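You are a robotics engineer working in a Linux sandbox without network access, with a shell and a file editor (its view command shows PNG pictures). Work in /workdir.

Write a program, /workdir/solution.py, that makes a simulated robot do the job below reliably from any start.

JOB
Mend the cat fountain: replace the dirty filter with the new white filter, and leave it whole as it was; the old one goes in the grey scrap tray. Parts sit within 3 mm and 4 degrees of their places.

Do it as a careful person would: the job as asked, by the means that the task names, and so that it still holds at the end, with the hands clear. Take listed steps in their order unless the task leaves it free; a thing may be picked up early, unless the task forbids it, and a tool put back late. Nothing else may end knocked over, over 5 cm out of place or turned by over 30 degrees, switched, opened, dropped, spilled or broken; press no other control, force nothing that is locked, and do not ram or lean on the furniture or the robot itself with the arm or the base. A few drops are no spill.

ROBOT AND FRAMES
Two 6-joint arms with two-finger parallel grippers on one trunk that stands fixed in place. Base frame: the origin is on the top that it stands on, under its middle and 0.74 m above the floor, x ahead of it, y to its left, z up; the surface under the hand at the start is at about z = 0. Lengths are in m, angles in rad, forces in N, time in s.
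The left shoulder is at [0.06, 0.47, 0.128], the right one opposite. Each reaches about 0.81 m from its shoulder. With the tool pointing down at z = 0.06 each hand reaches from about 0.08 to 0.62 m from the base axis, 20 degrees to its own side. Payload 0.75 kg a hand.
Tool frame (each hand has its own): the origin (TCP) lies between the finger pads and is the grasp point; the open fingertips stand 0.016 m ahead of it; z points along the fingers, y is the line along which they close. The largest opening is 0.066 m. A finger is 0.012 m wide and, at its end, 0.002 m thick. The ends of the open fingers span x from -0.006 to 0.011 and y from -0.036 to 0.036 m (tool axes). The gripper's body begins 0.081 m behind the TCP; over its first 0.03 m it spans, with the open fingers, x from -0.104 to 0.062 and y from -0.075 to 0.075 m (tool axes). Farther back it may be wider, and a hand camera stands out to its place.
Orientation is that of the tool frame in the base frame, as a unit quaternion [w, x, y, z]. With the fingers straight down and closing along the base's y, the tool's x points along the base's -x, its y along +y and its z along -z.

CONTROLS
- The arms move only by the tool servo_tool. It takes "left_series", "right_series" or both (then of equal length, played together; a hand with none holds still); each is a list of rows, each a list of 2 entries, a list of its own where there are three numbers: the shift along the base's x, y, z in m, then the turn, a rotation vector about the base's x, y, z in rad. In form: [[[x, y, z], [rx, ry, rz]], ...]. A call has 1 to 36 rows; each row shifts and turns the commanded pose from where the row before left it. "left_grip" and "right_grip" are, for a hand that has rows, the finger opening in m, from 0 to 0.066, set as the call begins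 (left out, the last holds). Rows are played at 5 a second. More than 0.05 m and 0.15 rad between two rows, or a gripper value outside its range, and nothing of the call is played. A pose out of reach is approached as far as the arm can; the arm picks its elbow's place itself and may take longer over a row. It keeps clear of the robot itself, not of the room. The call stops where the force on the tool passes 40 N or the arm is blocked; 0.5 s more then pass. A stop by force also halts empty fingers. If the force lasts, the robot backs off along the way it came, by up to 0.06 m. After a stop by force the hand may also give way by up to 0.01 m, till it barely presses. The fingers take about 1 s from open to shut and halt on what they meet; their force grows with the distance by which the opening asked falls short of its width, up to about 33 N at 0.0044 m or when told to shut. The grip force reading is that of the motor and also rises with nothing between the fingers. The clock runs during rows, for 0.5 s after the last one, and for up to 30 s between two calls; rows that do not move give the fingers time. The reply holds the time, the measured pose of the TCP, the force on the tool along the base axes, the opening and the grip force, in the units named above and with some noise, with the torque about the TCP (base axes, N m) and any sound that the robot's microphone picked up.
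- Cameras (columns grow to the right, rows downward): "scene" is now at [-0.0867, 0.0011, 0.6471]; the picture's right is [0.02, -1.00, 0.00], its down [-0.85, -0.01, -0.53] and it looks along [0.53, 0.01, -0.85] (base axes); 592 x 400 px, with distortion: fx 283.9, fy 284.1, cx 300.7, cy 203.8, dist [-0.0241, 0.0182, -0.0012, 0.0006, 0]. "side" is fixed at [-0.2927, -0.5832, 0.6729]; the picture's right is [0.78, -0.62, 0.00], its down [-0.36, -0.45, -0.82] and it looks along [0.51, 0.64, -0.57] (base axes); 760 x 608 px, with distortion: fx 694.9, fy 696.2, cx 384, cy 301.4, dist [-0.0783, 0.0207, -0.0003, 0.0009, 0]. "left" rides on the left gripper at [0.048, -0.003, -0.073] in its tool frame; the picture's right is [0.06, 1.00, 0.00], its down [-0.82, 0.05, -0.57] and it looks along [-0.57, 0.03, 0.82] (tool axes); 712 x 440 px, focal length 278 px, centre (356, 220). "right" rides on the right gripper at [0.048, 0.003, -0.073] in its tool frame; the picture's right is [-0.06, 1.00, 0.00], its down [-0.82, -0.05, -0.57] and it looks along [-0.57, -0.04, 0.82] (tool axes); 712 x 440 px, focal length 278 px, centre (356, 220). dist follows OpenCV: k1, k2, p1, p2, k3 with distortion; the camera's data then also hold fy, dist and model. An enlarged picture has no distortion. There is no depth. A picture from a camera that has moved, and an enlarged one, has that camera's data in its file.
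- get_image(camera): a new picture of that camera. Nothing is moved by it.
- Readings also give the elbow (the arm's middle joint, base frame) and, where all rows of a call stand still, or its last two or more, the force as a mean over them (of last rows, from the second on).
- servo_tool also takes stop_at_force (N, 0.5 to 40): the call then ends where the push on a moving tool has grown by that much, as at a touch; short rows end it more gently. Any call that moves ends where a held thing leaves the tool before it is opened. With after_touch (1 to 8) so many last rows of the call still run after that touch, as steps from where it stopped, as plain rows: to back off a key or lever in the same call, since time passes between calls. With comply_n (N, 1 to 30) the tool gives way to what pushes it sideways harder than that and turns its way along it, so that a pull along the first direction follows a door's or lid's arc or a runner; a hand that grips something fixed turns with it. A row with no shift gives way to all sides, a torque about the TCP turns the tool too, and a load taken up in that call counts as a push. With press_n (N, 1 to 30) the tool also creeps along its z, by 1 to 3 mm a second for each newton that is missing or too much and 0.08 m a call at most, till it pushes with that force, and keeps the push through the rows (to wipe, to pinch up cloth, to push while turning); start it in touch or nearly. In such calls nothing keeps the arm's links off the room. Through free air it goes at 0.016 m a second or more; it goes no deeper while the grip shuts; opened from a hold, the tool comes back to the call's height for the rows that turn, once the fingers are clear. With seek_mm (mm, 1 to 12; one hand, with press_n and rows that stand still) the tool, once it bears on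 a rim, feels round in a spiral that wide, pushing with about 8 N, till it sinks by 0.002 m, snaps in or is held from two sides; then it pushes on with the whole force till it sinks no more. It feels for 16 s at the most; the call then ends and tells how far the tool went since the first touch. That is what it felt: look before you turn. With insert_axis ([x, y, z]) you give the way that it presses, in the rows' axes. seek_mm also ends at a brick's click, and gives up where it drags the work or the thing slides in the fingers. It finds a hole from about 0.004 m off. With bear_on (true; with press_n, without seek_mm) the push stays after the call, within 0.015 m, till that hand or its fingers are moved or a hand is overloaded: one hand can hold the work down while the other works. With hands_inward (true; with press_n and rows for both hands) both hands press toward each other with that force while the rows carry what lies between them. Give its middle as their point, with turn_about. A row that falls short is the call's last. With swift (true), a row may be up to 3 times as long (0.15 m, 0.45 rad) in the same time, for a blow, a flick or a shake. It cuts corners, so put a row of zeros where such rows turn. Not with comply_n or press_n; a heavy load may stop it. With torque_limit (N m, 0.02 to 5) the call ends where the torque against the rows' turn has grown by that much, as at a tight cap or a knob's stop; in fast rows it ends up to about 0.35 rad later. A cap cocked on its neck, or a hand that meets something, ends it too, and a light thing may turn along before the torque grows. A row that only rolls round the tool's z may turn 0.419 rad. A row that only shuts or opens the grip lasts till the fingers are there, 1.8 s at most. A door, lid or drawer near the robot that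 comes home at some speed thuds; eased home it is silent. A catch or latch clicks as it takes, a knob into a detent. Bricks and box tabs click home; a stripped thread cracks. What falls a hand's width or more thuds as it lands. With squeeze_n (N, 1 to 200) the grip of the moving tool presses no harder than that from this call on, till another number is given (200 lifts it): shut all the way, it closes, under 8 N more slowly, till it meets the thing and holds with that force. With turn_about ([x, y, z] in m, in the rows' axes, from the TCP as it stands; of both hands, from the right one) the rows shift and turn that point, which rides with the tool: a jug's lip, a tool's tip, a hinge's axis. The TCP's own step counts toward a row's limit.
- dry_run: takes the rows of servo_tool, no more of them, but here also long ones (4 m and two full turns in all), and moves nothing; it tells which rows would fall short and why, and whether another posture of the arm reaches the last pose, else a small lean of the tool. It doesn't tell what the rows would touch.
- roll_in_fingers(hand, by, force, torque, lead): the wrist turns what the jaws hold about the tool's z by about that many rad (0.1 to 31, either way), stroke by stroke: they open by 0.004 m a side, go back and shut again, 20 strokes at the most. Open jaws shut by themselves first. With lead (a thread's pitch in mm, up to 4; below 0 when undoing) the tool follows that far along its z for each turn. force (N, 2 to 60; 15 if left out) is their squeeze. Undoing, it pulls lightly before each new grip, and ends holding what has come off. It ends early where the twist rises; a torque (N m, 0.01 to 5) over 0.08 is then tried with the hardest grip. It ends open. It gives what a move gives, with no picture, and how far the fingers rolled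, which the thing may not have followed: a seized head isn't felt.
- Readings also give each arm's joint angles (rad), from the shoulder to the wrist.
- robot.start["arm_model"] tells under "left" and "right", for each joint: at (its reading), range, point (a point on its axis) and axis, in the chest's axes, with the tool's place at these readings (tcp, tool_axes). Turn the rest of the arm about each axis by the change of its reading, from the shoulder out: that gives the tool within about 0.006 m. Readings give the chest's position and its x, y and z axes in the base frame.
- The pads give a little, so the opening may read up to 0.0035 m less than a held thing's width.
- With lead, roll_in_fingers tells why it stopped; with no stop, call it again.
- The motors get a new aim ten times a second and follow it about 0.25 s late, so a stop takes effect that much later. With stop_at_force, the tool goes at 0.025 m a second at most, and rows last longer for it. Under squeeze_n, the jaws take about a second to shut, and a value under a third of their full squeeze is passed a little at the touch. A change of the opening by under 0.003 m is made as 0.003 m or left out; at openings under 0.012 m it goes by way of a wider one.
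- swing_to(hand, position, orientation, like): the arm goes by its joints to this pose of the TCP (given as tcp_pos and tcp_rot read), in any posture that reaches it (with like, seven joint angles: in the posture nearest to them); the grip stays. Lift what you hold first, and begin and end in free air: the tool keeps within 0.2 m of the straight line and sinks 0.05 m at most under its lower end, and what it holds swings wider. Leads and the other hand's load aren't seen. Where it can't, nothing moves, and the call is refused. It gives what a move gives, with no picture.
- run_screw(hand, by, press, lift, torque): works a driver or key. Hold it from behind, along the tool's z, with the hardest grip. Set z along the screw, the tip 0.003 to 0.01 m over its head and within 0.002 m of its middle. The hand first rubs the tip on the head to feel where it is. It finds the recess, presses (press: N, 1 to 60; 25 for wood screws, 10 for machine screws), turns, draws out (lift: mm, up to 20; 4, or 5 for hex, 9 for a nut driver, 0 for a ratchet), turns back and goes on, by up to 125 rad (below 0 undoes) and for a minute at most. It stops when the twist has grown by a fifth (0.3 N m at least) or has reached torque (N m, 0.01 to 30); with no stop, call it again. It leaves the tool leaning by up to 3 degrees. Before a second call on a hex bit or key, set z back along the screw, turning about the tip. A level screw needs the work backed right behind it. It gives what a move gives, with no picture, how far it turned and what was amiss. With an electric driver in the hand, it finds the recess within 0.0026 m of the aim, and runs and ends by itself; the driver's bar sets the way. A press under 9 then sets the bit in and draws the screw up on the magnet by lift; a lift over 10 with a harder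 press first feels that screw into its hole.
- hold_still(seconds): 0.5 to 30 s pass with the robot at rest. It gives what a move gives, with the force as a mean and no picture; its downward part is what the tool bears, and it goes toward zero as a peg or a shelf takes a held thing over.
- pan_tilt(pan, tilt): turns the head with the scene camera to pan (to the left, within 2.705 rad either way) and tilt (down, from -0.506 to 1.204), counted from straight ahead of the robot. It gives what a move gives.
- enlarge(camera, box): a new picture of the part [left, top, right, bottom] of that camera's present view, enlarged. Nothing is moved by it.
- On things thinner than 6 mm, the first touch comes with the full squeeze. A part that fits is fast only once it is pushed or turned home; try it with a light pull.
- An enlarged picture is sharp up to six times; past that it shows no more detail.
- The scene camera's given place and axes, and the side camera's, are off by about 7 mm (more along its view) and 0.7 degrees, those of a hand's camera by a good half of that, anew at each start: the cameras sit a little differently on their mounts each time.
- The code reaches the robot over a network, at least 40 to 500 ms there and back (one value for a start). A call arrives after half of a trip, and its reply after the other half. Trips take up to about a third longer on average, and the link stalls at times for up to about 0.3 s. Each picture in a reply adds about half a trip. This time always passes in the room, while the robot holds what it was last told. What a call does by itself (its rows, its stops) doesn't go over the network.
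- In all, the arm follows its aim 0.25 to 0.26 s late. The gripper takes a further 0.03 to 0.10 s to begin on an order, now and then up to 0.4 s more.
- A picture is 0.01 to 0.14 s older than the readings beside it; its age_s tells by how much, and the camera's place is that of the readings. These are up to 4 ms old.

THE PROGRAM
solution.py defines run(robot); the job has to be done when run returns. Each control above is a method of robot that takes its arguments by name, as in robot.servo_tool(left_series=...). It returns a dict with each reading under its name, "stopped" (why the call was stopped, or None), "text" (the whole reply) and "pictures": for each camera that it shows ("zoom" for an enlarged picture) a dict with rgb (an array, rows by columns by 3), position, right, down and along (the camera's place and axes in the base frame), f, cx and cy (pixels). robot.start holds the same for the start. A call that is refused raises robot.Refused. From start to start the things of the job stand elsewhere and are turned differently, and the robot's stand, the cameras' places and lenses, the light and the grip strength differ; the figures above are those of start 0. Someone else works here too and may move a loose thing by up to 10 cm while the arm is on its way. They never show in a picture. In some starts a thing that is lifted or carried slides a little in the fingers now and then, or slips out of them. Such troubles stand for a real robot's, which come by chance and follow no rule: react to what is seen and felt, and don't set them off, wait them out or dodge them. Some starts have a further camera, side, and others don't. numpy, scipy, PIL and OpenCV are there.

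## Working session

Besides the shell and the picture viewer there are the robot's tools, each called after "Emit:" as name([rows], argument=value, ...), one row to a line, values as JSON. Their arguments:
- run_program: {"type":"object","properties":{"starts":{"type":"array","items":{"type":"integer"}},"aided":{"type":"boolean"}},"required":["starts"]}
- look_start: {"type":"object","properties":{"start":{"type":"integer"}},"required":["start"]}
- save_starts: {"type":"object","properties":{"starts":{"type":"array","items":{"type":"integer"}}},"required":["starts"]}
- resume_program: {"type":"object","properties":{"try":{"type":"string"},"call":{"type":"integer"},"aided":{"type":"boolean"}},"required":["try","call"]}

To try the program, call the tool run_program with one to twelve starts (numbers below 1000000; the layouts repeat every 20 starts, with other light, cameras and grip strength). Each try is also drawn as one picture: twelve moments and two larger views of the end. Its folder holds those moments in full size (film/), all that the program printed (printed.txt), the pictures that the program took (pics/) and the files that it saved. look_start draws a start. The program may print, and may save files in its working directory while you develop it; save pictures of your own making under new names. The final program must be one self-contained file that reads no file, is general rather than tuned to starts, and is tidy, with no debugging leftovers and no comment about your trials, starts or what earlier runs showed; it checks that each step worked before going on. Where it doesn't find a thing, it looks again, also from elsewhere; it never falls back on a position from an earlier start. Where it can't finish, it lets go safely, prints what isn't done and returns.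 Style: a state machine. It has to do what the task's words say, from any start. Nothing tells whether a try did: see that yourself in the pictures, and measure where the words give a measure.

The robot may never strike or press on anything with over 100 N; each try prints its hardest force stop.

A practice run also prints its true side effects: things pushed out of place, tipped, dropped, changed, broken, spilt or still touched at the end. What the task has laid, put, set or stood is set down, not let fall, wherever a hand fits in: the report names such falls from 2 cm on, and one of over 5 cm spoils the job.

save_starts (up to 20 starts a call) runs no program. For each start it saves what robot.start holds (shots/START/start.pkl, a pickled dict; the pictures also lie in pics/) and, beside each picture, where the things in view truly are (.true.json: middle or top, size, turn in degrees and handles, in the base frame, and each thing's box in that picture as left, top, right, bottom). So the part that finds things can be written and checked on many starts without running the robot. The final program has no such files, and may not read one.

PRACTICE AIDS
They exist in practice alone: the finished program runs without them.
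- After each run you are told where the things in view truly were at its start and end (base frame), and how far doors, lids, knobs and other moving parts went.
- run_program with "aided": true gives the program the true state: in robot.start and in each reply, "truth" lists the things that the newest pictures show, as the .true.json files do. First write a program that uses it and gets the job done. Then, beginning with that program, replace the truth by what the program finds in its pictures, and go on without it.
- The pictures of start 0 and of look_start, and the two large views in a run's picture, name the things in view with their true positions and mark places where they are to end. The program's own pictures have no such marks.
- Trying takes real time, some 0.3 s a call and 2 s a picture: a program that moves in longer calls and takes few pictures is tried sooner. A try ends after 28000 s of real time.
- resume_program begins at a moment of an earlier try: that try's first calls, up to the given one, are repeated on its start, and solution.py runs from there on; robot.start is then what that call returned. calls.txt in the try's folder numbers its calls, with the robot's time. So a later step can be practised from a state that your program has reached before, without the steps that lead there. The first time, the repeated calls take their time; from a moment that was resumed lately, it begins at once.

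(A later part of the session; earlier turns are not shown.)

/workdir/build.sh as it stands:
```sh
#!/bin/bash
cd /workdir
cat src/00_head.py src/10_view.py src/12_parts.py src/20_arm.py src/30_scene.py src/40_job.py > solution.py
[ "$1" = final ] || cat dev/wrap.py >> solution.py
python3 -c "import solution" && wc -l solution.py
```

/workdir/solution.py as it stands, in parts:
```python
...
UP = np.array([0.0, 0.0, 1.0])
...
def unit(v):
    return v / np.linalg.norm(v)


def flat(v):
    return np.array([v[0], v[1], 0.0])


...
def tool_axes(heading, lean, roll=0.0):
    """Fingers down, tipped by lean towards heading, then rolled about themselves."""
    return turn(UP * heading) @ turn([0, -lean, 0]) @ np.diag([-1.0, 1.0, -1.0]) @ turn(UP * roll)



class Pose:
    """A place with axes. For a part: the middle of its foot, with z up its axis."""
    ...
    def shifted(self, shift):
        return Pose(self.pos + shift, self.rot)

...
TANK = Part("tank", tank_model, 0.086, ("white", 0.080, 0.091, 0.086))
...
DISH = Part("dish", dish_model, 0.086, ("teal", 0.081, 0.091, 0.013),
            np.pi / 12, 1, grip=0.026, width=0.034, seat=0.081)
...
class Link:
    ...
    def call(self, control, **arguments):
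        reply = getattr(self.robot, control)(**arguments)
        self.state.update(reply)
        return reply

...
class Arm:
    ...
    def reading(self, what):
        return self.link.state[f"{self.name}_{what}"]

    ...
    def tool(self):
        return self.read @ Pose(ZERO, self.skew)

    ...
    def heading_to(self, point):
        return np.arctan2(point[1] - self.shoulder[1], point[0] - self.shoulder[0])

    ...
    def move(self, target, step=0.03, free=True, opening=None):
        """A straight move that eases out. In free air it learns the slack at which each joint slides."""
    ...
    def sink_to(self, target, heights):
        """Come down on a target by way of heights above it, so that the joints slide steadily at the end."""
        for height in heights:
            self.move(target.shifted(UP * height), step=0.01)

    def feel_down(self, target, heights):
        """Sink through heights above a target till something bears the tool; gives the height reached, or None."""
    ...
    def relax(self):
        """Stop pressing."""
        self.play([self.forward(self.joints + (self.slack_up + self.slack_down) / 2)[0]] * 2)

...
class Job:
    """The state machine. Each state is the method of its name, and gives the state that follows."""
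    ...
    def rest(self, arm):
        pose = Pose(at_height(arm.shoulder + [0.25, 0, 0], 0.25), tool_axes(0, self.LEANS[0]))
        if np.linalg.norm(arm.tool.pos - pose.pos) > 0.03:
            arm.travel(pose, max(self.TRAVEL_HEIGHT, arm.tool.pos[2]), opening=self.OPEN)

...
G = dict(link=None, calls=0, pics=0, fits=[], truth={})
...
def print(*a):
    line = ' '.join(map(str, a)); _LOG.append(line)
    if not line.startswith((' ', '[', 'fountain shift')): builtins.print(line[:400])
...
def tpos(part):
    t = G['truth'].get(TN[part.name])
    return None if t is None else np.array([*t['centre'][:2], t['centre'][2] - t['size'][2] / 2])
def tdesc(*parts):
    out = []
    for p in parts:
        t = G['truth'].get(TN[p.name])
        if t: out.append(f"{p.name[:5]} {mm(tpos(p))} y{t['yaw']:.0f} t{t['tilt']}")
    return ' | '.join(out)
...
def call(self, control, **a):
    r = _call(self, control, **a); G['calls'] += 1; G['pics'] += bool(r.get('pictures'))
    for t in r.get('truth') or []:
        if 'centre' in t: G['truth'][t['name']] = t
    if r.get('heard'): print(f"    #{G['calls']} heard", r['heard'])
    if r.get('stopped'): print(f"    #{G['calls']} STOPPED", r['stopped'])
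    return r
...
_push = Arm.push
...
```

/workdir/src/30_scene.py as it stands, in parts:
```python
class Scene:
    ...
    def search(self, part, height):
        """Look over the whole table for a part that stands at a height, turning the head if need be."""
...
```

View /workdir/runs/017_start2/film.png

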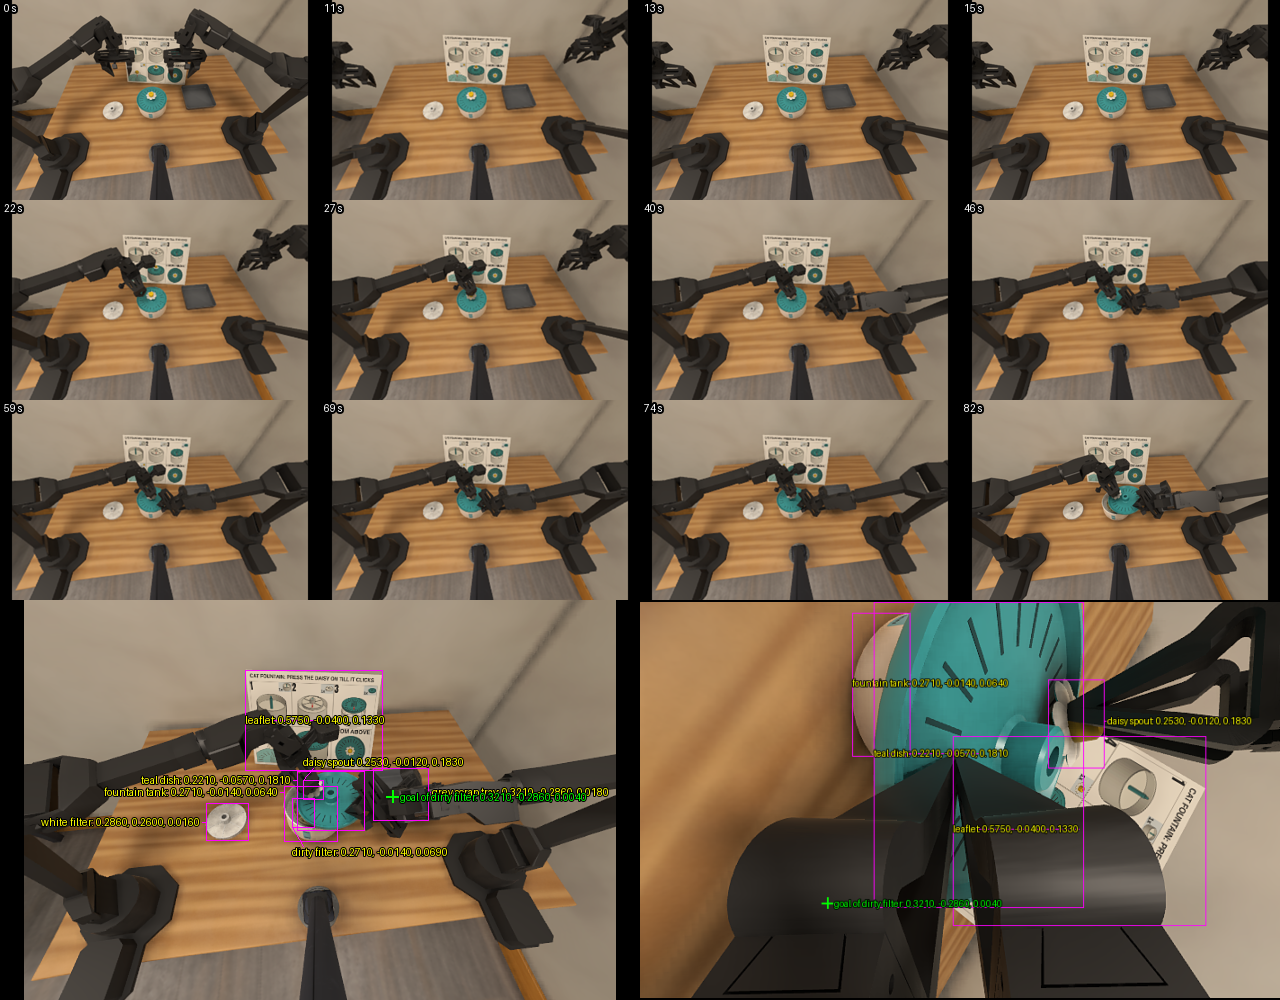

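```bash
cd /workdir; for s in 1 2 3 4 5 7 8 9; do echo "== $s"; grep -B1 -E "heard" runs/017_start$s/log.txt | grep -v '^--' | cut -c1-120; grep -E "feel .* daisy" runs/017_start$s/log.txt | sed -n 2p | cut -c1-100; grep -E "^\[.*(LIFT daisy|TAKE dish)" runs/017_start$s/log.txt | head -2 | cut -c1-120; done; python3 -c "
import cv2
a=cv2.imread('runs/017_start7/film.png'); cv2.imwrite('pics/a.png',a[600:])"
```

```text
== 1
      push left (265.5 21.0 149.0) F [-1.2, 1.8, -20.8] daisy (263.0 22.0 117.0) y-86 t0 | tank (263.0 22.0 0.5) y-86 t0
    #48 heard pop
    #36 feel right reached -0.4 off (1.1 1.6 -0.4) F [0.2, 0.5, 8.8] daisy (264.0 22.0 117.0) y-86 t
[93s #53] LIFT daisy left lean 15 open 0.0251 daisy (264.0 20.0 142.0) y-86 t1
[136s #76] TAKE dish left lean 15 open 0.066 dish (263.0 22.0 81.0) y-86 t0
== 2
      push left (283.9 14.5 150.2) F [-0.3, -0.6, -14.7] daisy (286.0 13.0 117.0) y-101 t0 | tank (286.0 13.0 0.5) y-100
    #49 heard pop
    #37 feel right reached -3.6 off (3.0 2.7 -3.6) F [0.0, 1.1, 8.0] daisy (286.0 13.0 117.0) y-100 
== 3
      push left (190.9 108.0 147.7) F [-2.9, -1.7, -16.7] daisy (187.0 108.0 117.0) y-99 t0 | tank (187.0 108.0 0.5) y-9
    #47 heard pop
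      push left (192.3 104.9 148.9) F [-3.3, 4.9, 13.5] daisy (188.0 107.0 118.0) y-100 t1 | tank (187.0 108.0 0.5) y-99
    #297 heard snap
    #36 feel right reached -0.1 off (-0.5 0.9 -0.1) F [0.6, -0.9, 8.3] daisy (187.0 108.0 117.0) y-9
[84s #55] LIFT daisy left lean 15 open 0.0256 daisy (190.0 110.0 145.0) y-99 t1
[123s #78] TAKE dish left lean 15 open 0.0656 dish (187.0 108.0 81.0) y-99 t0
== 4
      push right (233.8 -1.8 141.8) F [-4.2, -4.4, -17.5] daisy (230.0 -4.0 117.0) y-98 t0 | tank (230.0 -4.0 0.5) y-98 
    #48 heard pop
    #37 feel left reached 2.0 off (0.9 -0.6 2.0) F [0.2, -0.3, 6.4] daisy (230.0 -4.0 117.0) y-98 t0
[95s #54] LIFT daisy right lean 15 open 0.0248 daisy (232.0 -5.0 147.0) y-98 t1
[141s #79] TAKE dish right lean 15 open 0.0659 dish (231.0 -4.0 81.0) y-125 t0
== 5
      push left (314.3 8.3 144.4) F [2.5, -3.3, -7.2] daisy (312.0 0.0 117.0) y-92 t0 | tank (312.0 0.0 0.5) y-92 t0
    #41 heard pop
      push right (314.6 -1.8 151.5) F [-3.0, -1.6, 15.8] daisy (312.0 -1.0 118.0) y-134 t0 | tank (312.0 0.0 0.5) y-92 t
    #291 heard snap
    #35 feel right reached 4.1 off (1.3 2.3 4.1) F [0.0, -1.6, 11.2] daisy (312.0 -1.0 117.0) y-92 t
[70s #47] LIFT daisy left lean 15 open 0.0255 daisy (312.0 -1.0 141.0) y-92 t1
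[108s #71] TAKE dish left lean 15 open 0.066 dish (311.0 0.0 81.0) y-17 t0
== 7
    #36 feel right reached -1.9 off (1.2 1.4 -1.9) F [-1.1, 1.4, 7.7] daisy (220.0 60.0 117.0) y-81 
== 8
      push right (214.0 -107.3 149.0) F [-0.9, 4.2, -21.8] daisy (216.0 -113.0 117.0) y-85 t0 | tank (216.0 -113.0 0.5) 
    #47 heard pop
    #35 feel left reached 1.6 off (1.4 -0.5 1.6) F [-0.6, 2.1, 8.1] daisy (216.0 -113.0 117.0) y-85 
[78s #53] LIFT daisy right lean 15 open 0.025 daisy (217.0 -113.0 147.0) y-94 t1
[117s #76] TAKE dish right lean 15 open 0.066 dish (215.0 -112.0 81.0) y-112 t0
== 9
      push left (231.5 184.1 144.5) F [0.4, -2.9, -10.6] daisy (226.0 179.0 117.0) y-91 t0 | tank (226.0 179.0 0.5) y-91
    #43 heard pop
      push left (231.1 184.6 146.3) F [-0.8, 5.4, 15.6] daisy (227.0 179.0 118.0) y-90 t0 | tank (226.0 179.0 0.5) y-91 
    #336 heard snap
    #34 feel right reached 8.7 off (2.5 0.9 8.7) F [-0.8, -2.7, 8.8] daisy (226.0 179.0 117.0) y-91 
[79s #53] LIFT daisy left lean 15 open 0.0255 daisy (227.0 179.0 147.0) y-91 t1
[120s #78] TAKE dish left lean 15 open 0.0656 dish (227.0 178.0 81.0) y-91 t0
```

View /workdir/pics/a.png

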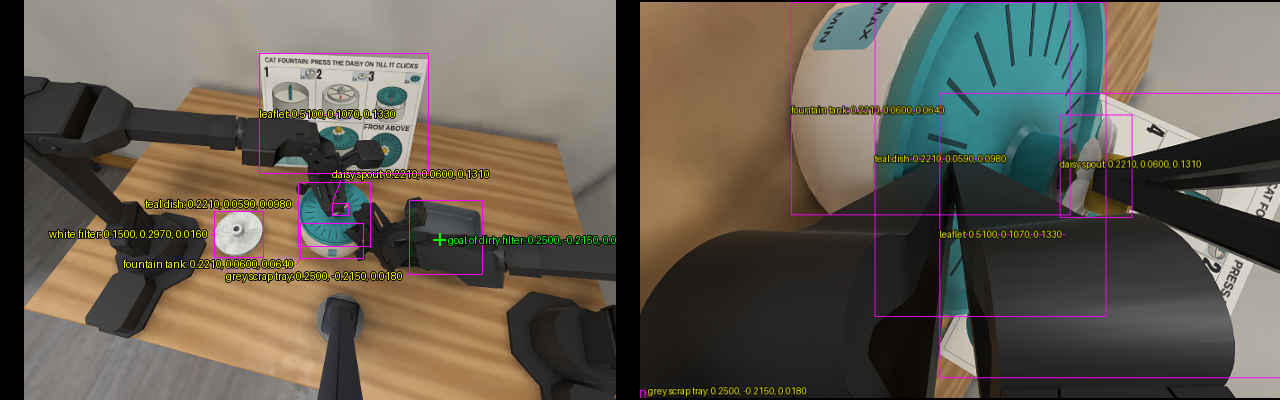

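```bash
cd /workdir; cat > dev/e13.py <<'E'

def run(robot):
    job = Job(robot); G['job'] = job; job.part = DISH
    link = job.link
    for t in robot.start.get('truth') or []:
        if 'centre' in t: G['truth'][t['name']] = t
    try:
        for a in job.arms: job.rest(a)
        a = job.arms[1]; c = flat(tpos(TANK)); floor = c + UP * 0.092
        for lean, short, swerves in ((55, 0.012, (0, 5, 10, 15, -5, -10)), (62, 0.015, (0, 7, 14)), (40, 0.025, (0, 7, 14))):
            for sw in swerves:
                rot = tool_axes(a.heading_to(c) + np.radians(sw), np.radians(lean)); u = unit(flat(rot[:, 2]))
                target = Pose(floor - short * u - rot @ np.array([0.0092, 0, 0.016]), rot)
                if np.linalg.norm(a.tool.pos - target.pos) > 0.1: a.move(target.shifted(0.08 * UP - 0.1 * u))
                a.move(target.shifted(0.022 * UP - 0.03 * u)); a.sink_to(target, [0.016])
                r = a.feel_down(target, np.arange(0.012, -0.025, -0.004))
                out = []
                for i in range(8):
                    _push(a, -4 * UP); t = G['truth']['teal dish']
                    out.append(f"{a.reading('force')[2]:.0f}N z{a.tool.pos[2]*1e3:.1f} y{t['yaw']:.0f}")
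                    if a.reading('force')[2] > 26: break
                if sw == 0: link.call('get_image', camera='right'); link.call('enlarge', camera='side', box=[200, 130, 560, 418])
                a.relax(); a.move(target.shifted(0.022 * UP - 0.03 * u), step=0.008)
                print('lean', lean, 'sw', sw, 'r', r and round(r * 1e3), ', '.join(out), '|', tdesc(DISH), np.round(a.joints, 2))
    except Exception: print(traceback.format_exc())
    open('log.txt', 'w').write('\n'.join(_LOG) + '\n')
E
./build.sh; cat dev/e13.py >> solution.py
```

```text
1135 solution.py
```

Emit:
run_program(starts=[7], aided=true)

```text
start 7: the program ran to its end; ended at 279 s after 193 calls; force stops 0; side effects: none; picture: runs/018_start7/film.png
truly, at the start (base frame, m): fountain tank middle [0.22, 0.06, 0.064], turned -81.0 degrees; white filter middle [0.15, 0.297, 0.016], turned -76.0 degrees; teal dish middle [0.22, 0.06, 0.098], turned -81.0 degrees; daisy spout middle [0.22, 0.06, 0.131], turned -81.0 degrees; scrap top [0.25, -0.215, 0.004], turned -90.0 degrees; leaflet middle [0.51, 0.107, 0.133], turned -81.0 degrees; grey scrap tray middle [0.25, -0.215, 0.018], turned -90.0 degrees
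truly, at the end (base frame, m): fountain tank middle [0.22, 0.06, 0.064], turned -81.0 degrees; white filter middle [0.15, 0.297, 0.016], turned -76.0 degrees; teal dish middle [0.22, 0.06, 0.098], turned -85.0 degrees; daisy spout middle [0.22, 0.06, 0.131], turned -78.0 degrees; scrap top [0.25, -0.215, 0.004], turned -90.0 degrees; grey scrap tray middle [0.25, -0.215, 0.018], turned -90.0 degrees; leaflet middle [0.51, 0.107, 0.133], turned -81.0 degrees
lean 55 sw 0 r 11 -0N z112.6 y-81, 3N z108.1 y-81, 7N z107.5 y-81, 10N z107.0 y-81, 14N z106.6 y-81, 14N z105.6 y-81, 20N z105.0 y-81, 23N z104.1 y-81 | dish (220.0 60.0 81.0) y-81 t0 [ 1.28  0.11  2.05  0.28  0.03 -0.28]
lean 55 sw 5 r 28 -1N z133.7 y-81, 1N z131.5 y-81, 1N z129.4 y-81, 1N z125.4 y-81, 2N z121.2 y-81, 3N z115.4 y-81, 2N z110.0 y-81, 3N z105.5 y-81 | dish (220.0 59.0 81.0) y-79 t0 [ 1.28 -0.03  2.15 -0.14  0.06  0.15]
lean 55 sw 10 r 40 1N z148.7 y-79, 1N z141.9 y-79, 2N z135.7 y-79, 3N z127.7 y-79, 2N z122.7 y-79, 2N z117.0 y-79, 4N z111.8 y-79, 6N z109.9 y-79 | dish (220.0 59.0 81.0) y-82 t0 [ 1.26 -0.07  2.17  0.01  0.09  0.  ]
lean 55 sw 15 r 27 -1N z134.3 y-82, -1N z132.5 y-82, 0N z128.7 y-82, 1N z125.4 y-82, 0N z121.2 y-82, 2N z116.4 y-82, 3N z111.1 y-82, 5N z110.6 y-82 | dish (220.0 61.0 81.0) y-76 t0 [ 1.11  0.18  2.05  1.47  0.34 -1.68]
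lean 55 sw -5 r -1 8N z106.9 y-76, 14N z105.9 y-76, 16N z105.8 y-76, 21N z105.7 y-76, 24N z105.6 y-76, 21N z105.7 y-76, 26N z105.5 y-76, 36N z105.6 y-76 | dish (220.0 61.0 81.0) y-76 t0 [ 1.34  0.13  2.05  1.69 -0.15 -1.6 ]
lean 55 sw -10 r -1 9N z107.3 y-76, 11N z107.3 y-76, 15N z106.6 y-76, 21N z106.4 y-76, 22N z106.3 y-76, 26N z106.3 y-76, 31N z106.2 y-76 | dish (220.0 61.0 81.0) y-76 t0 [ 1.39  0.14  2.03  1.7  -0.26 -1.53]
lean 62 sw 0 r -6 9N z101.7 y-76, 14N z101.4 y-76, 19N z101.0 y-76, 23N z101.1 y-76, 27N z101.0 y-76 | dish (220.0 60.0 81.0) y-76 t0 [ 1.28  0.13  2.16  0.12 -0.21 -0.11]
lean 62 sw 7 r -6 13N z101.4 y-76, 16N z101.5 y-76, 19N z101.3 y-76, 23N z101.3 y-76, 28N z101.3 y-76 | dish (220.0 60.0 81.0) y-76 t0 [ 1.19  0.12  2.14 -0.73 -0.27  0.63]
lean 62 sw 14 r -5 9N z102.6 y-76, 13N z102.7 y-76, 19N z102.5 y-76, 21N z102.5 y-76, 21N z102.3 y-76, 28N z102.3 y-76 | dish (220.0 60.0 81.0) y-76 t0 [ 1.11  0.15  2.1  -1.18 -0.4   0.96]
lean 40 sw 0 r 6 3N z114.5 y-76, 10N z114.4 y-76, 11N z114.3 y-76, 14N z114.3 y-76, 17N z114.3 y-76, 26N z114.2 y-76, 27N z114.2 y-76 | dish (220.0 60.0 81.0) y-76 t0 [ 1.28  0.13  1.89 -3.05 -0.4   3.05]
lean 40 sw 7 r 4 11N z114.0 y-75, 17N z114.0 y-75, 20N z114.0 y-75, 22N z113.9 y-75, 23N z113.9 y-75, 27N z113.9 y-75 | dish (220.0 60.0 81.0) y-86 t0 [ 1.23  0.14  1.88 -2.76 -0.45  2.65]
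lean 40 sw 14 r 3 13N z113.2 y-86, 14N z113.0 y-86, 20N z113.1 y-86, 22N z112.8 y-86, 27N z112.8 y-86 | dish (220.0 60.0 81.0) y-85 t0 [ 1.15  0.16  1.85 -2.55 -0.53  2.34]
```

```bash
cd /workdir; ls runs/018_start7/pics; python3 - <<'E'
import cv2,glob,numpy as np
f=sorted(glob.glob('runs/018_start7/pics/*.png')); f=[x for x in f if not x.split('/')[-1].startswith('000')]
ims=[cv2.resize(cv2.imread(x),(600,400)) for x in f]
cv2.imwrite('pics/a.png',np.vstack([np.hstack(ims[i:i+2]) for i in range(0,6,2)]))
E
```

```text
000_left.json
000_left.png
000_right.json
000_right.png
000_scene.json
000_scene.png
000_side.json
000_side.png
024_right.json
024_right.png
025_zoom.json
025_zoom.png
135_right.json
135_right.png
136_zoom.json
136_zoom.png
191_right.json
191_right.png
192_zoom.json
192_zoom.png
```

View /workdir/pics/a.png

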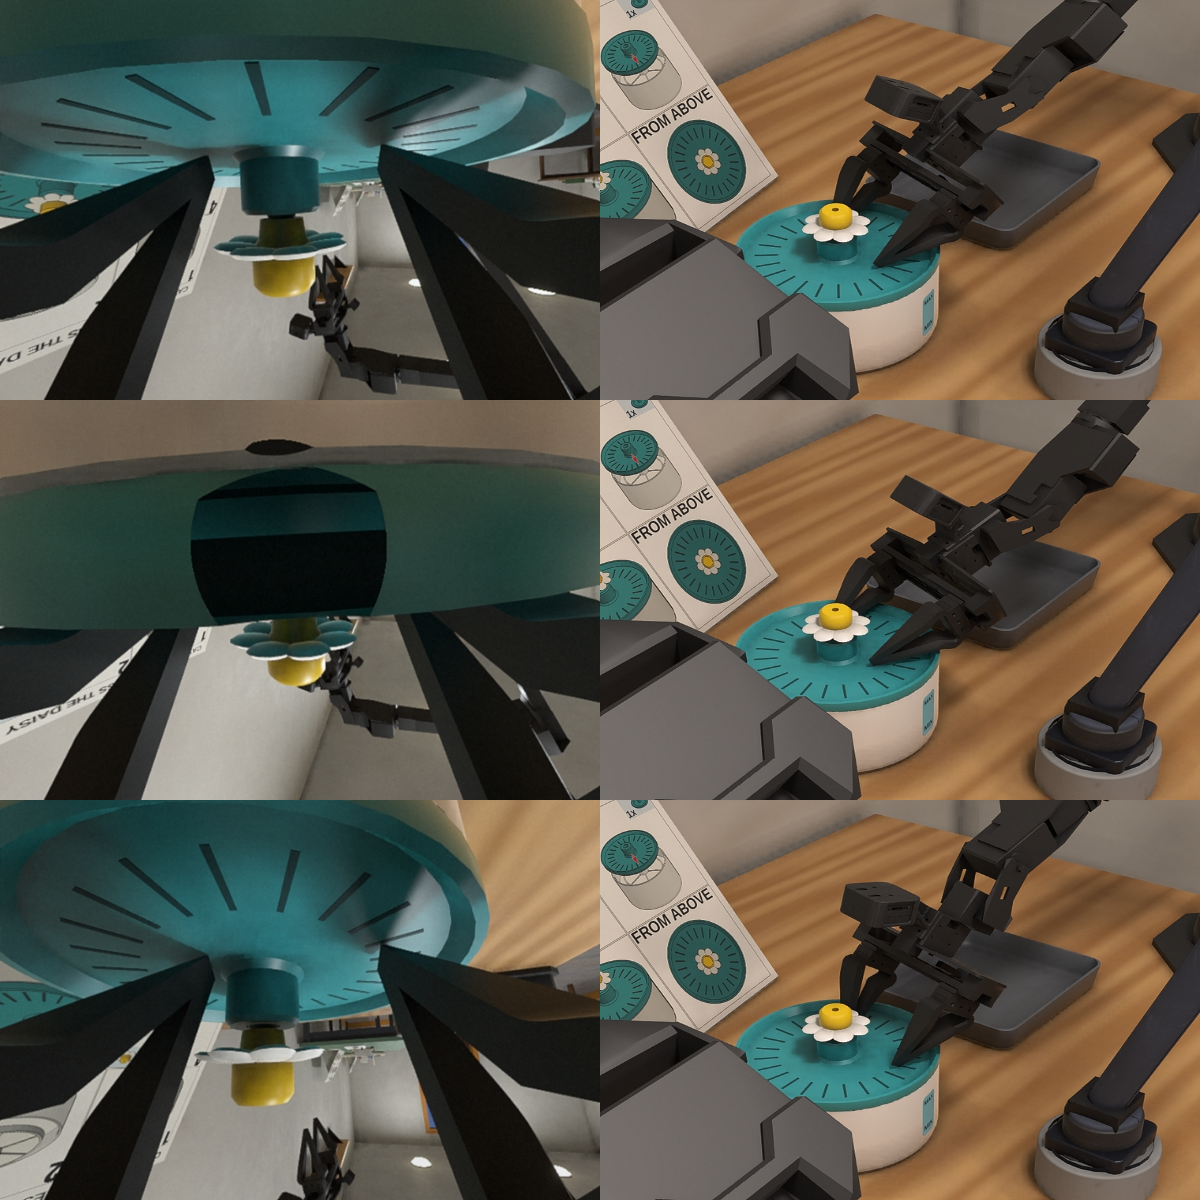

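```bash
cd /workdir; echo == 1; tail -14 runs/017_start1/log.txt | cut -c1-190; grep -A12 "PARK dish" runs/017_start1/log.txt | cut -c1-190 | head -7; echo == 4; grep -A8 "PARK daisy" runs/017_start4/log.txt | cut -c1-190 | head -6;  tail -22 runs/017_start4/log.txt | cut -c1-190; echo == 8;  grep "scene scrap" runs/017_start8/log.txt | cut -c1-190
```

```text
== 1
[370s #209] SIGHT dish left lean 15 open 0.0657 dish (98.0 162.0 0.0) y-103 t0
    #210 fit34 scene tank d0.03 sh 0.99 n 153 at (257.8 22.1 14.7) yaw -0 tilt 0.2 vsguess (-8.9 -0.5 14.7) err (-5.2 0.1 14.2) 0.1s
    #213 fit35 hand tank d0.07 sh 0.94 n 188 at (266.0 20.8 -0.1) yaw -2 tilt 0.2 vsguess (-0.9 -1.9 -0.1) err (3.0 -1.2 -0.6) 0.1s
    #215 fit36 hand tank d0.015 sh 0.92 n 127 at (266.1 20.3 0.8) yaw -1 tilt 0.2 vsguess (-0.5 -0.0 0.7) err (3.1 -1.7 0.3) 0.0s
    #217 fit37 hand tank d0.015 sh 0.93 n 132 at (265.9 21.2 0.7) yaw -1 tilt 0.0 vsguess (0.1 0.3 0.0) err (2.9 -0.8 0.2) 0.0s
[380s #217] TAKE dish left lean 15 open 0.0657 dish (98.0 162.0 0.0) y-103 t0
    #218 fit38 scene dish d0.03 sh 0.91 n 278 at (89.6 162.0 16.4) yaw -13 tilt 0.2 vsguess (-10.0 2.9 16.4) err (-8.4 -0.0 16.4) 0.0s
    #222 fit39 hand dish d0.07 sh 0.93 n 268 at (99.0 158.2 1.3) yaw -15 tilt 0.3 vsguess (4.7 -8.1 1.3) err (1.0 -3.8 1.3) 0.1s
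    #224 fit40 hand dish d0.015 sh 0.06 n 11 at (97.9 159.6 0.1) yaw -18 tilt 1.9 vsguess (-1.3 0.9 -0.8) err (-76.1 -47.4 0.1) 0.5s
TAKE: the dish is not where it was
[392s #224] RECOVER dish left lean 15 open 0.0657 dish (174.0 207.0 0.0) y-105 t0
FAILED
 calls 224 pics 48 cpu 10.643009327
  tank (263.0 22.0 0.5) y-86 t0 | white (264.0 22.0 53.5) y-86 t0 | dish (174.0 207.0 0.0) y-105 t0 | daisy (141.0 -109.0 0.0) y-102 t0 | dirty (318.0 -281.0 4.5) y-119 t0 | scrap (321.0 -28
[161s #90] PARK dish left lean 15 open 0.0307 dish (264.0 21.0 142.0) y-86 t0
    #93 fit12 hand dish d0.012 sh 1.01 n 153 at (98.3 163.9 47.9) yaw -16 tilt 0.9 vsguess (0.3 -0.2 -0.5) err (1.3 -3.1 0.9) 0.0s
    #95 sunk left off (0.0 0.7 0.1) ang [ 0.2  0.3 -0. ] dish (99.0 164.0 29.0) y-103 t0 | tank (263.0 22.0 0.5) y-86 t0
    #103 feel left reached 1.1 off (-1.2 -1.2 1.1) F [-1.4, 3.2, 15.7] dish (99.0 163.0 0.0) y-103 t0 | tank (263.0 22.0 0.5) y-86 t0
    #108 fit13 hand dish d0.02 sh 1.02 n 195 at (99.3 158.9 1.0) yaw -16 tilt 0.3 vsguess (0.5 0.5 -0.1) err (1.3 -3.1 1.0) 0.1s
[192s #108] CHOOSE dish left lean 15 open 0.0657 dish (98.0 162.0 0.0) y-103 t0
[201s #110] SIGHT dirty filter right lean 15 open 0.0657 dirty (263.0 22.0 53.5) y-86 t0
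== 4
[96s #56] PARK daisy right lean 15 open 0.0248 daisy (232.0 -5.0 152.0) y-98 t2
    #60 fit8 hand daisy d0.012 sh 0.78 n 50 at (296.9 -489.7 53.2) yaw -34 tilt 0.5 vsguess (-0.6 1.2 0.1) err (0.9 -1.7 0.2) 0.4s
    #62 sunk right off (-0.1 0.9 -0.2) ang [0.  0.2 0.7] daisy (299.0 -488.0 30.0) y-172 t1 | tank (230.0 -4.0 0.5) y-98 t0
    #71 feel right reached -0.3 off (3.2 1.1 -0.3) F [-6.2, 1.6, 26.6] daisy (302.0 -490.0 0.0) y-173 t1 | tank (230.0 -4.0 0.5) y-98 t0
    #76 fit9 hand daisy d0.02 sh 1.00 n 84 at (304.0 -483.9 0.4) yaw -35 tilt 1.2 vsguess (0.3 4.9 0.7) err (1.0 0.1 0.4) 0.0s
[136s #76] CHOOSE daisy right lean 15 open 0.0659 daisy (303.0 -484.0 0.0) y-173 t0
    #163 fit25 hand tank d0.07 sh 0.94 n 180 at (244.4 21.5 -11.3) yaw 4 tilt 4.5 vsguess (12.2 22.9 -11.3) err (14.4 25.5 -11.8) 0.1s
    #165 fit26 hand tank d0.015 sh 0.89 n 133 at (241.2 6.1 -7.1) yaw 4 tilt 0.2 vsguess (0.8 1.8 1.7) err (11.2 10.1 -7.6) 0.0s
[297s #165] TAKE white filter left lean 15 open 0.0661 white (323.0 201.0 0.5) y-98 t0
    #166 fit27 scene white d0.03 sh 0.98 n 185 at (325.4 204.0 -2.9) yaw 22 tilt 0.3 vsguess (1.8 1.0 -2.9) err (2.4 3.0 -3.4) 0.1s
    #170 fit28 hand white d0.07 sh 0.88 n 165 at (318.2 206.8 -5.4) yaw 19 tilt 2.9 vsguess (-5.3 3.7 -5.4) err (-4.8 5.8 -5.9) 0.1s
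    #172 fit29 hand white d0.015 sh 0.94 n 152 at (332.7 213.6 -2.8) yaw 19 tilt 4.7 vsguess (8.5 6.5 1.8) err (9.7 12.6 -3.3) 0.1s
    #174 fit30 hand white d0.015 sh 0.92 n 147 at (330.4 210.5 -2.8) yaw 19 tilt 0.4 vsguess (1.7 0.4 1.1) err (7.4 9.5 -3.3) 0.0s
    #177 sunk left off (-0.7 0.5 -0.7) ang [-0.1 -0.1  0.1] white (323.0 201.0 0.5) y-98 t0 | tank (230.0 -4.0 0.5) y-98 t0
    #180 feel left reached None off (0.3 -0.6 0.5) F [0.6, -0.5, 3.3] white (323.0 201.0 0.5) y-98 t0 | tank (230.0 -4.0 0.5) y-98 t0
[326s #181] LIFT white filter left lean 15 open 0.0286 white (323.0 202.0 0.5) y-98 t0
    #183 fit31 hand white d0.012 sh 0.87 n 118 at (330.8 209.2 138.8) yaw 19 tilt 0.1 vsguess (0.4 1.0 0.9) err (7.8 10.2 -2.7) 0.0s
[330s #183] FIT white filter left lean 15 open 0.0286 white (323.0 199.0 141.5) y-99 t0
    #185 fit32 hand white d0.012 sh 0.89 n 119 at (240.2 7.9 132.0) yaw -31 tilt 0.9 vsguess (0.4 0.4 -0.4) err (10.2 10.9 -6.5) 0.0s
    #186 fit33 scene tank d0.03 sh 0.79 n 136 at (237.0 -1.7 -7.0) yaw -0 tilt 0.3 vsguess (4.8 -0.3 -7.0) err (7.0 2.3 -7.5) 0.4s
fountain shift [ 0.0007 -0.0003  0.    ]
    #190 sunk left off (0.5 0.7 -1.8) ang [ 0.4 -0.1 -0.2] white (231.0 -3.0 129.5) y-150 t0 | tank (230.0 -4.0 0.5) y-98 t0
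    #195 feel left reached 61.5 off (0.5 -1.7 61.5) F [-0.2, 1.1, 8.2] white (231.0 -6.0 114.5) y-149 t0 | tank (230.0 -4.0 0.5) y-98 t0
FIT: the white filter does not go down to its seat
[351s #195] RECOVER white filter left lean 15 open 0.0286 white (231.0 -6.0 114.5) y-149 t0
FAILED
 calls 195 pics 41 cpu 8.465219266
  tank (230.0 -4.0 0.5) y-98 t0 | white (231.0 -6.0 114.5) y-149 t0 | dish (53.0 -161.0 0.0) y-106 t0 | daisy (303.0 -484.0 0.0) y-173 t0 | dirty (251.0 -285.0 4.5) y-119 t0 | scrap (251.0 -
== 8
    #12 fit2 scene scrap d0.03 sh 1.00 n 96 at (277.0 -406.0 17.6) yaw 0 tilt 0.9 vsguess (1.0 0.0 17.6) err (-9.0 -14.0 17.1) 0.1s
    #110 fit14 scene scrap d0.03 sh 1.31 n 38 at (276.5 -405.4 18.3) yaw 0 tilt 1.0 vsguess (-11.7 11.6 18.3) err (-9.5 -13.4 17.8) 0.4s
    #112 fit15 scene scrap d0.03 sh 0.08 n 2 at (46.0 -519.4 5.7) yaw 83 tilt 0.0 vsguess (10.0 -23.4 5.7) err (-240.0 -127.4 5.2) 0.5s
    #113 fit16 scene scrap d0.03 sh 0.06 n 2 at (34.1 -454.3 -12.0) yaw -39 tilt 0.0 vsguess (-31.9 11.7 -12.0) err (-251.9 -62.3 -12.5) 0.4s
    #114 fit17 scene scrap d0.03 sh 0.90 n 27 at (489.3 -85.6 -16.0) yaw 6 tilt 0.3 vsguess (3.3 -9.6 -16.0) err (203.3 306.4 -16.5) 0.4s
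    #117 fit18 scene scrap d0.03 sh 0.17 n 1 at (51.4 -514.0 -12.0) yaw 68 tilt 0.0 vsguess (-8.6 -18.0 -12.0) err (-234.6 -122.0 -12.5) 0.4s
    #118 fit19 scene scrap d0.03 sh 0.03 n 1 at (38.9 -450.1 -0.0) yaw -45 tilt 0.0 vsguess (-21.1 3.9 -0.0) err (-247.1 -58.1 -0.5) 0.4s
    #119 fit20 scene scrap d0.03 sh 0.15 n 3 at (-3.9 -474.1 0.0) yaw 2 tilt 0.0 vsguess (-21.9 9.9 0.0) err (-289.9 -82.1 -0.5) 0.4s
    #122 fit21 scene scrap d0.03 sh 0.28 n 27 at (236.6 -120.6 5.4) yaw -43 tilt 0.2 vsguess (-3.4 -8.6 5.4) err (-49.4 271.4 4.9) 0.4s
    #123 fit22 scene scrap d0.03 sh 0.21 n 19 at (298.3 -113.7 5.9) yaw 51 tilt 0.2 vsguess (-7.7 16.3 5.9) err (12.3 278.3 5.4) 0.4s
    #126 fit23 scene scrap d0.03 sh 0.00 n 0 at (24.0 -484.0 0.0) yaw 0 tilt 0.0 vsguess (0.0 0.0 0.0) err (-262.0 -92.0 -0.5) 0.3s
    #127 fit24 scene scrap d0.03 sh 0.35 n 7 at (100.6 -516.0 -11.5) yaw 66 tilt 0.0 vsguess (34.6 -32.0 -11.5) err (-185.4 -124.0 -12.0) 0.4s
    #128 fit25 scene scrap d0.03 sh 0.03 n 1 at (29.0 -442.5 -6.0) yaw 45 tilt 0.0 vsguess (-13.0 -0.5 -6.0) err (-257.0 -50.5 -6.5) 0.3s
```

```bash
cd /workdir; cat > dev/arms.py <<'E'
# hand-camera error of the fountain's place at the hover pose, per arm
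import re,sys,glob,numpy as np
for f in sorted(sum((glob.glob(f'runs/{r}_*/log.txt') for r in sys.argv[1:]),[])):
    arm=None; E={'left':[], 'right':[]}; ok=False
    for l in open(f):
        m=re.match(r'\[.*\] (\w+) (.*?) (left|right) lean',l)
        if m: arm=m[3]; ok=(m[1]=='SIGHT') or (m[1]=='TAKE')
        m=re.search(r'hand (tank|dish) d0.015 sh (\S+) .* at \((\S+) (\S+) (\S+)\).* err \((.*?)\)',l)
        if m and ok and (m[1]=='tank' or float(m[5])>50): E[arm].append(np.array(m[6].split(),float))
    print(f.split('/')[1],*[f"{a} {np.mean(e,0).round(1)} ±{np.ptp(e,axis=0).round(1)}" for a,e in E.items() if e])
E
python3 dev/arms.py 017
```

```text
017_start1 left [ 2.7 -1.4  0.5] ±[1.  1.2 0.7] right [-3.1  3.4  2.4] ±[0. 0. 0.]
017_start2 left [-1.5  1.6  1.3] ±[0. 0. 0.]
017_start3 left [ 5.7 -0.4 -1.1] ±[0.9 1.5 0.8] right [-0.3 -0.5  0. ] ±[0. 0. 0.]
017_start4 left [11.2 10.1 -7.6] ±[0. 0. 0.] right [ 5.1  2.2 -6.3] ±[0.9 0.8 0.6]
017_start5 left [ 3.   8.  -3.4] ±[1.1 1.2 0.6] right [ 3.  -0.6  0.4] ±[2.1 2.8 0.3]
017_start7 left [ 0.  -7.1 -0.3] ±[0. 0. 0.]
017_start8 right [-0.6  5.   0.4] ±[0.3 0.5 0.1]
017_start9 left [ 5.7  5.5 -3.1] ±[1.4 0.9 0.8]
```

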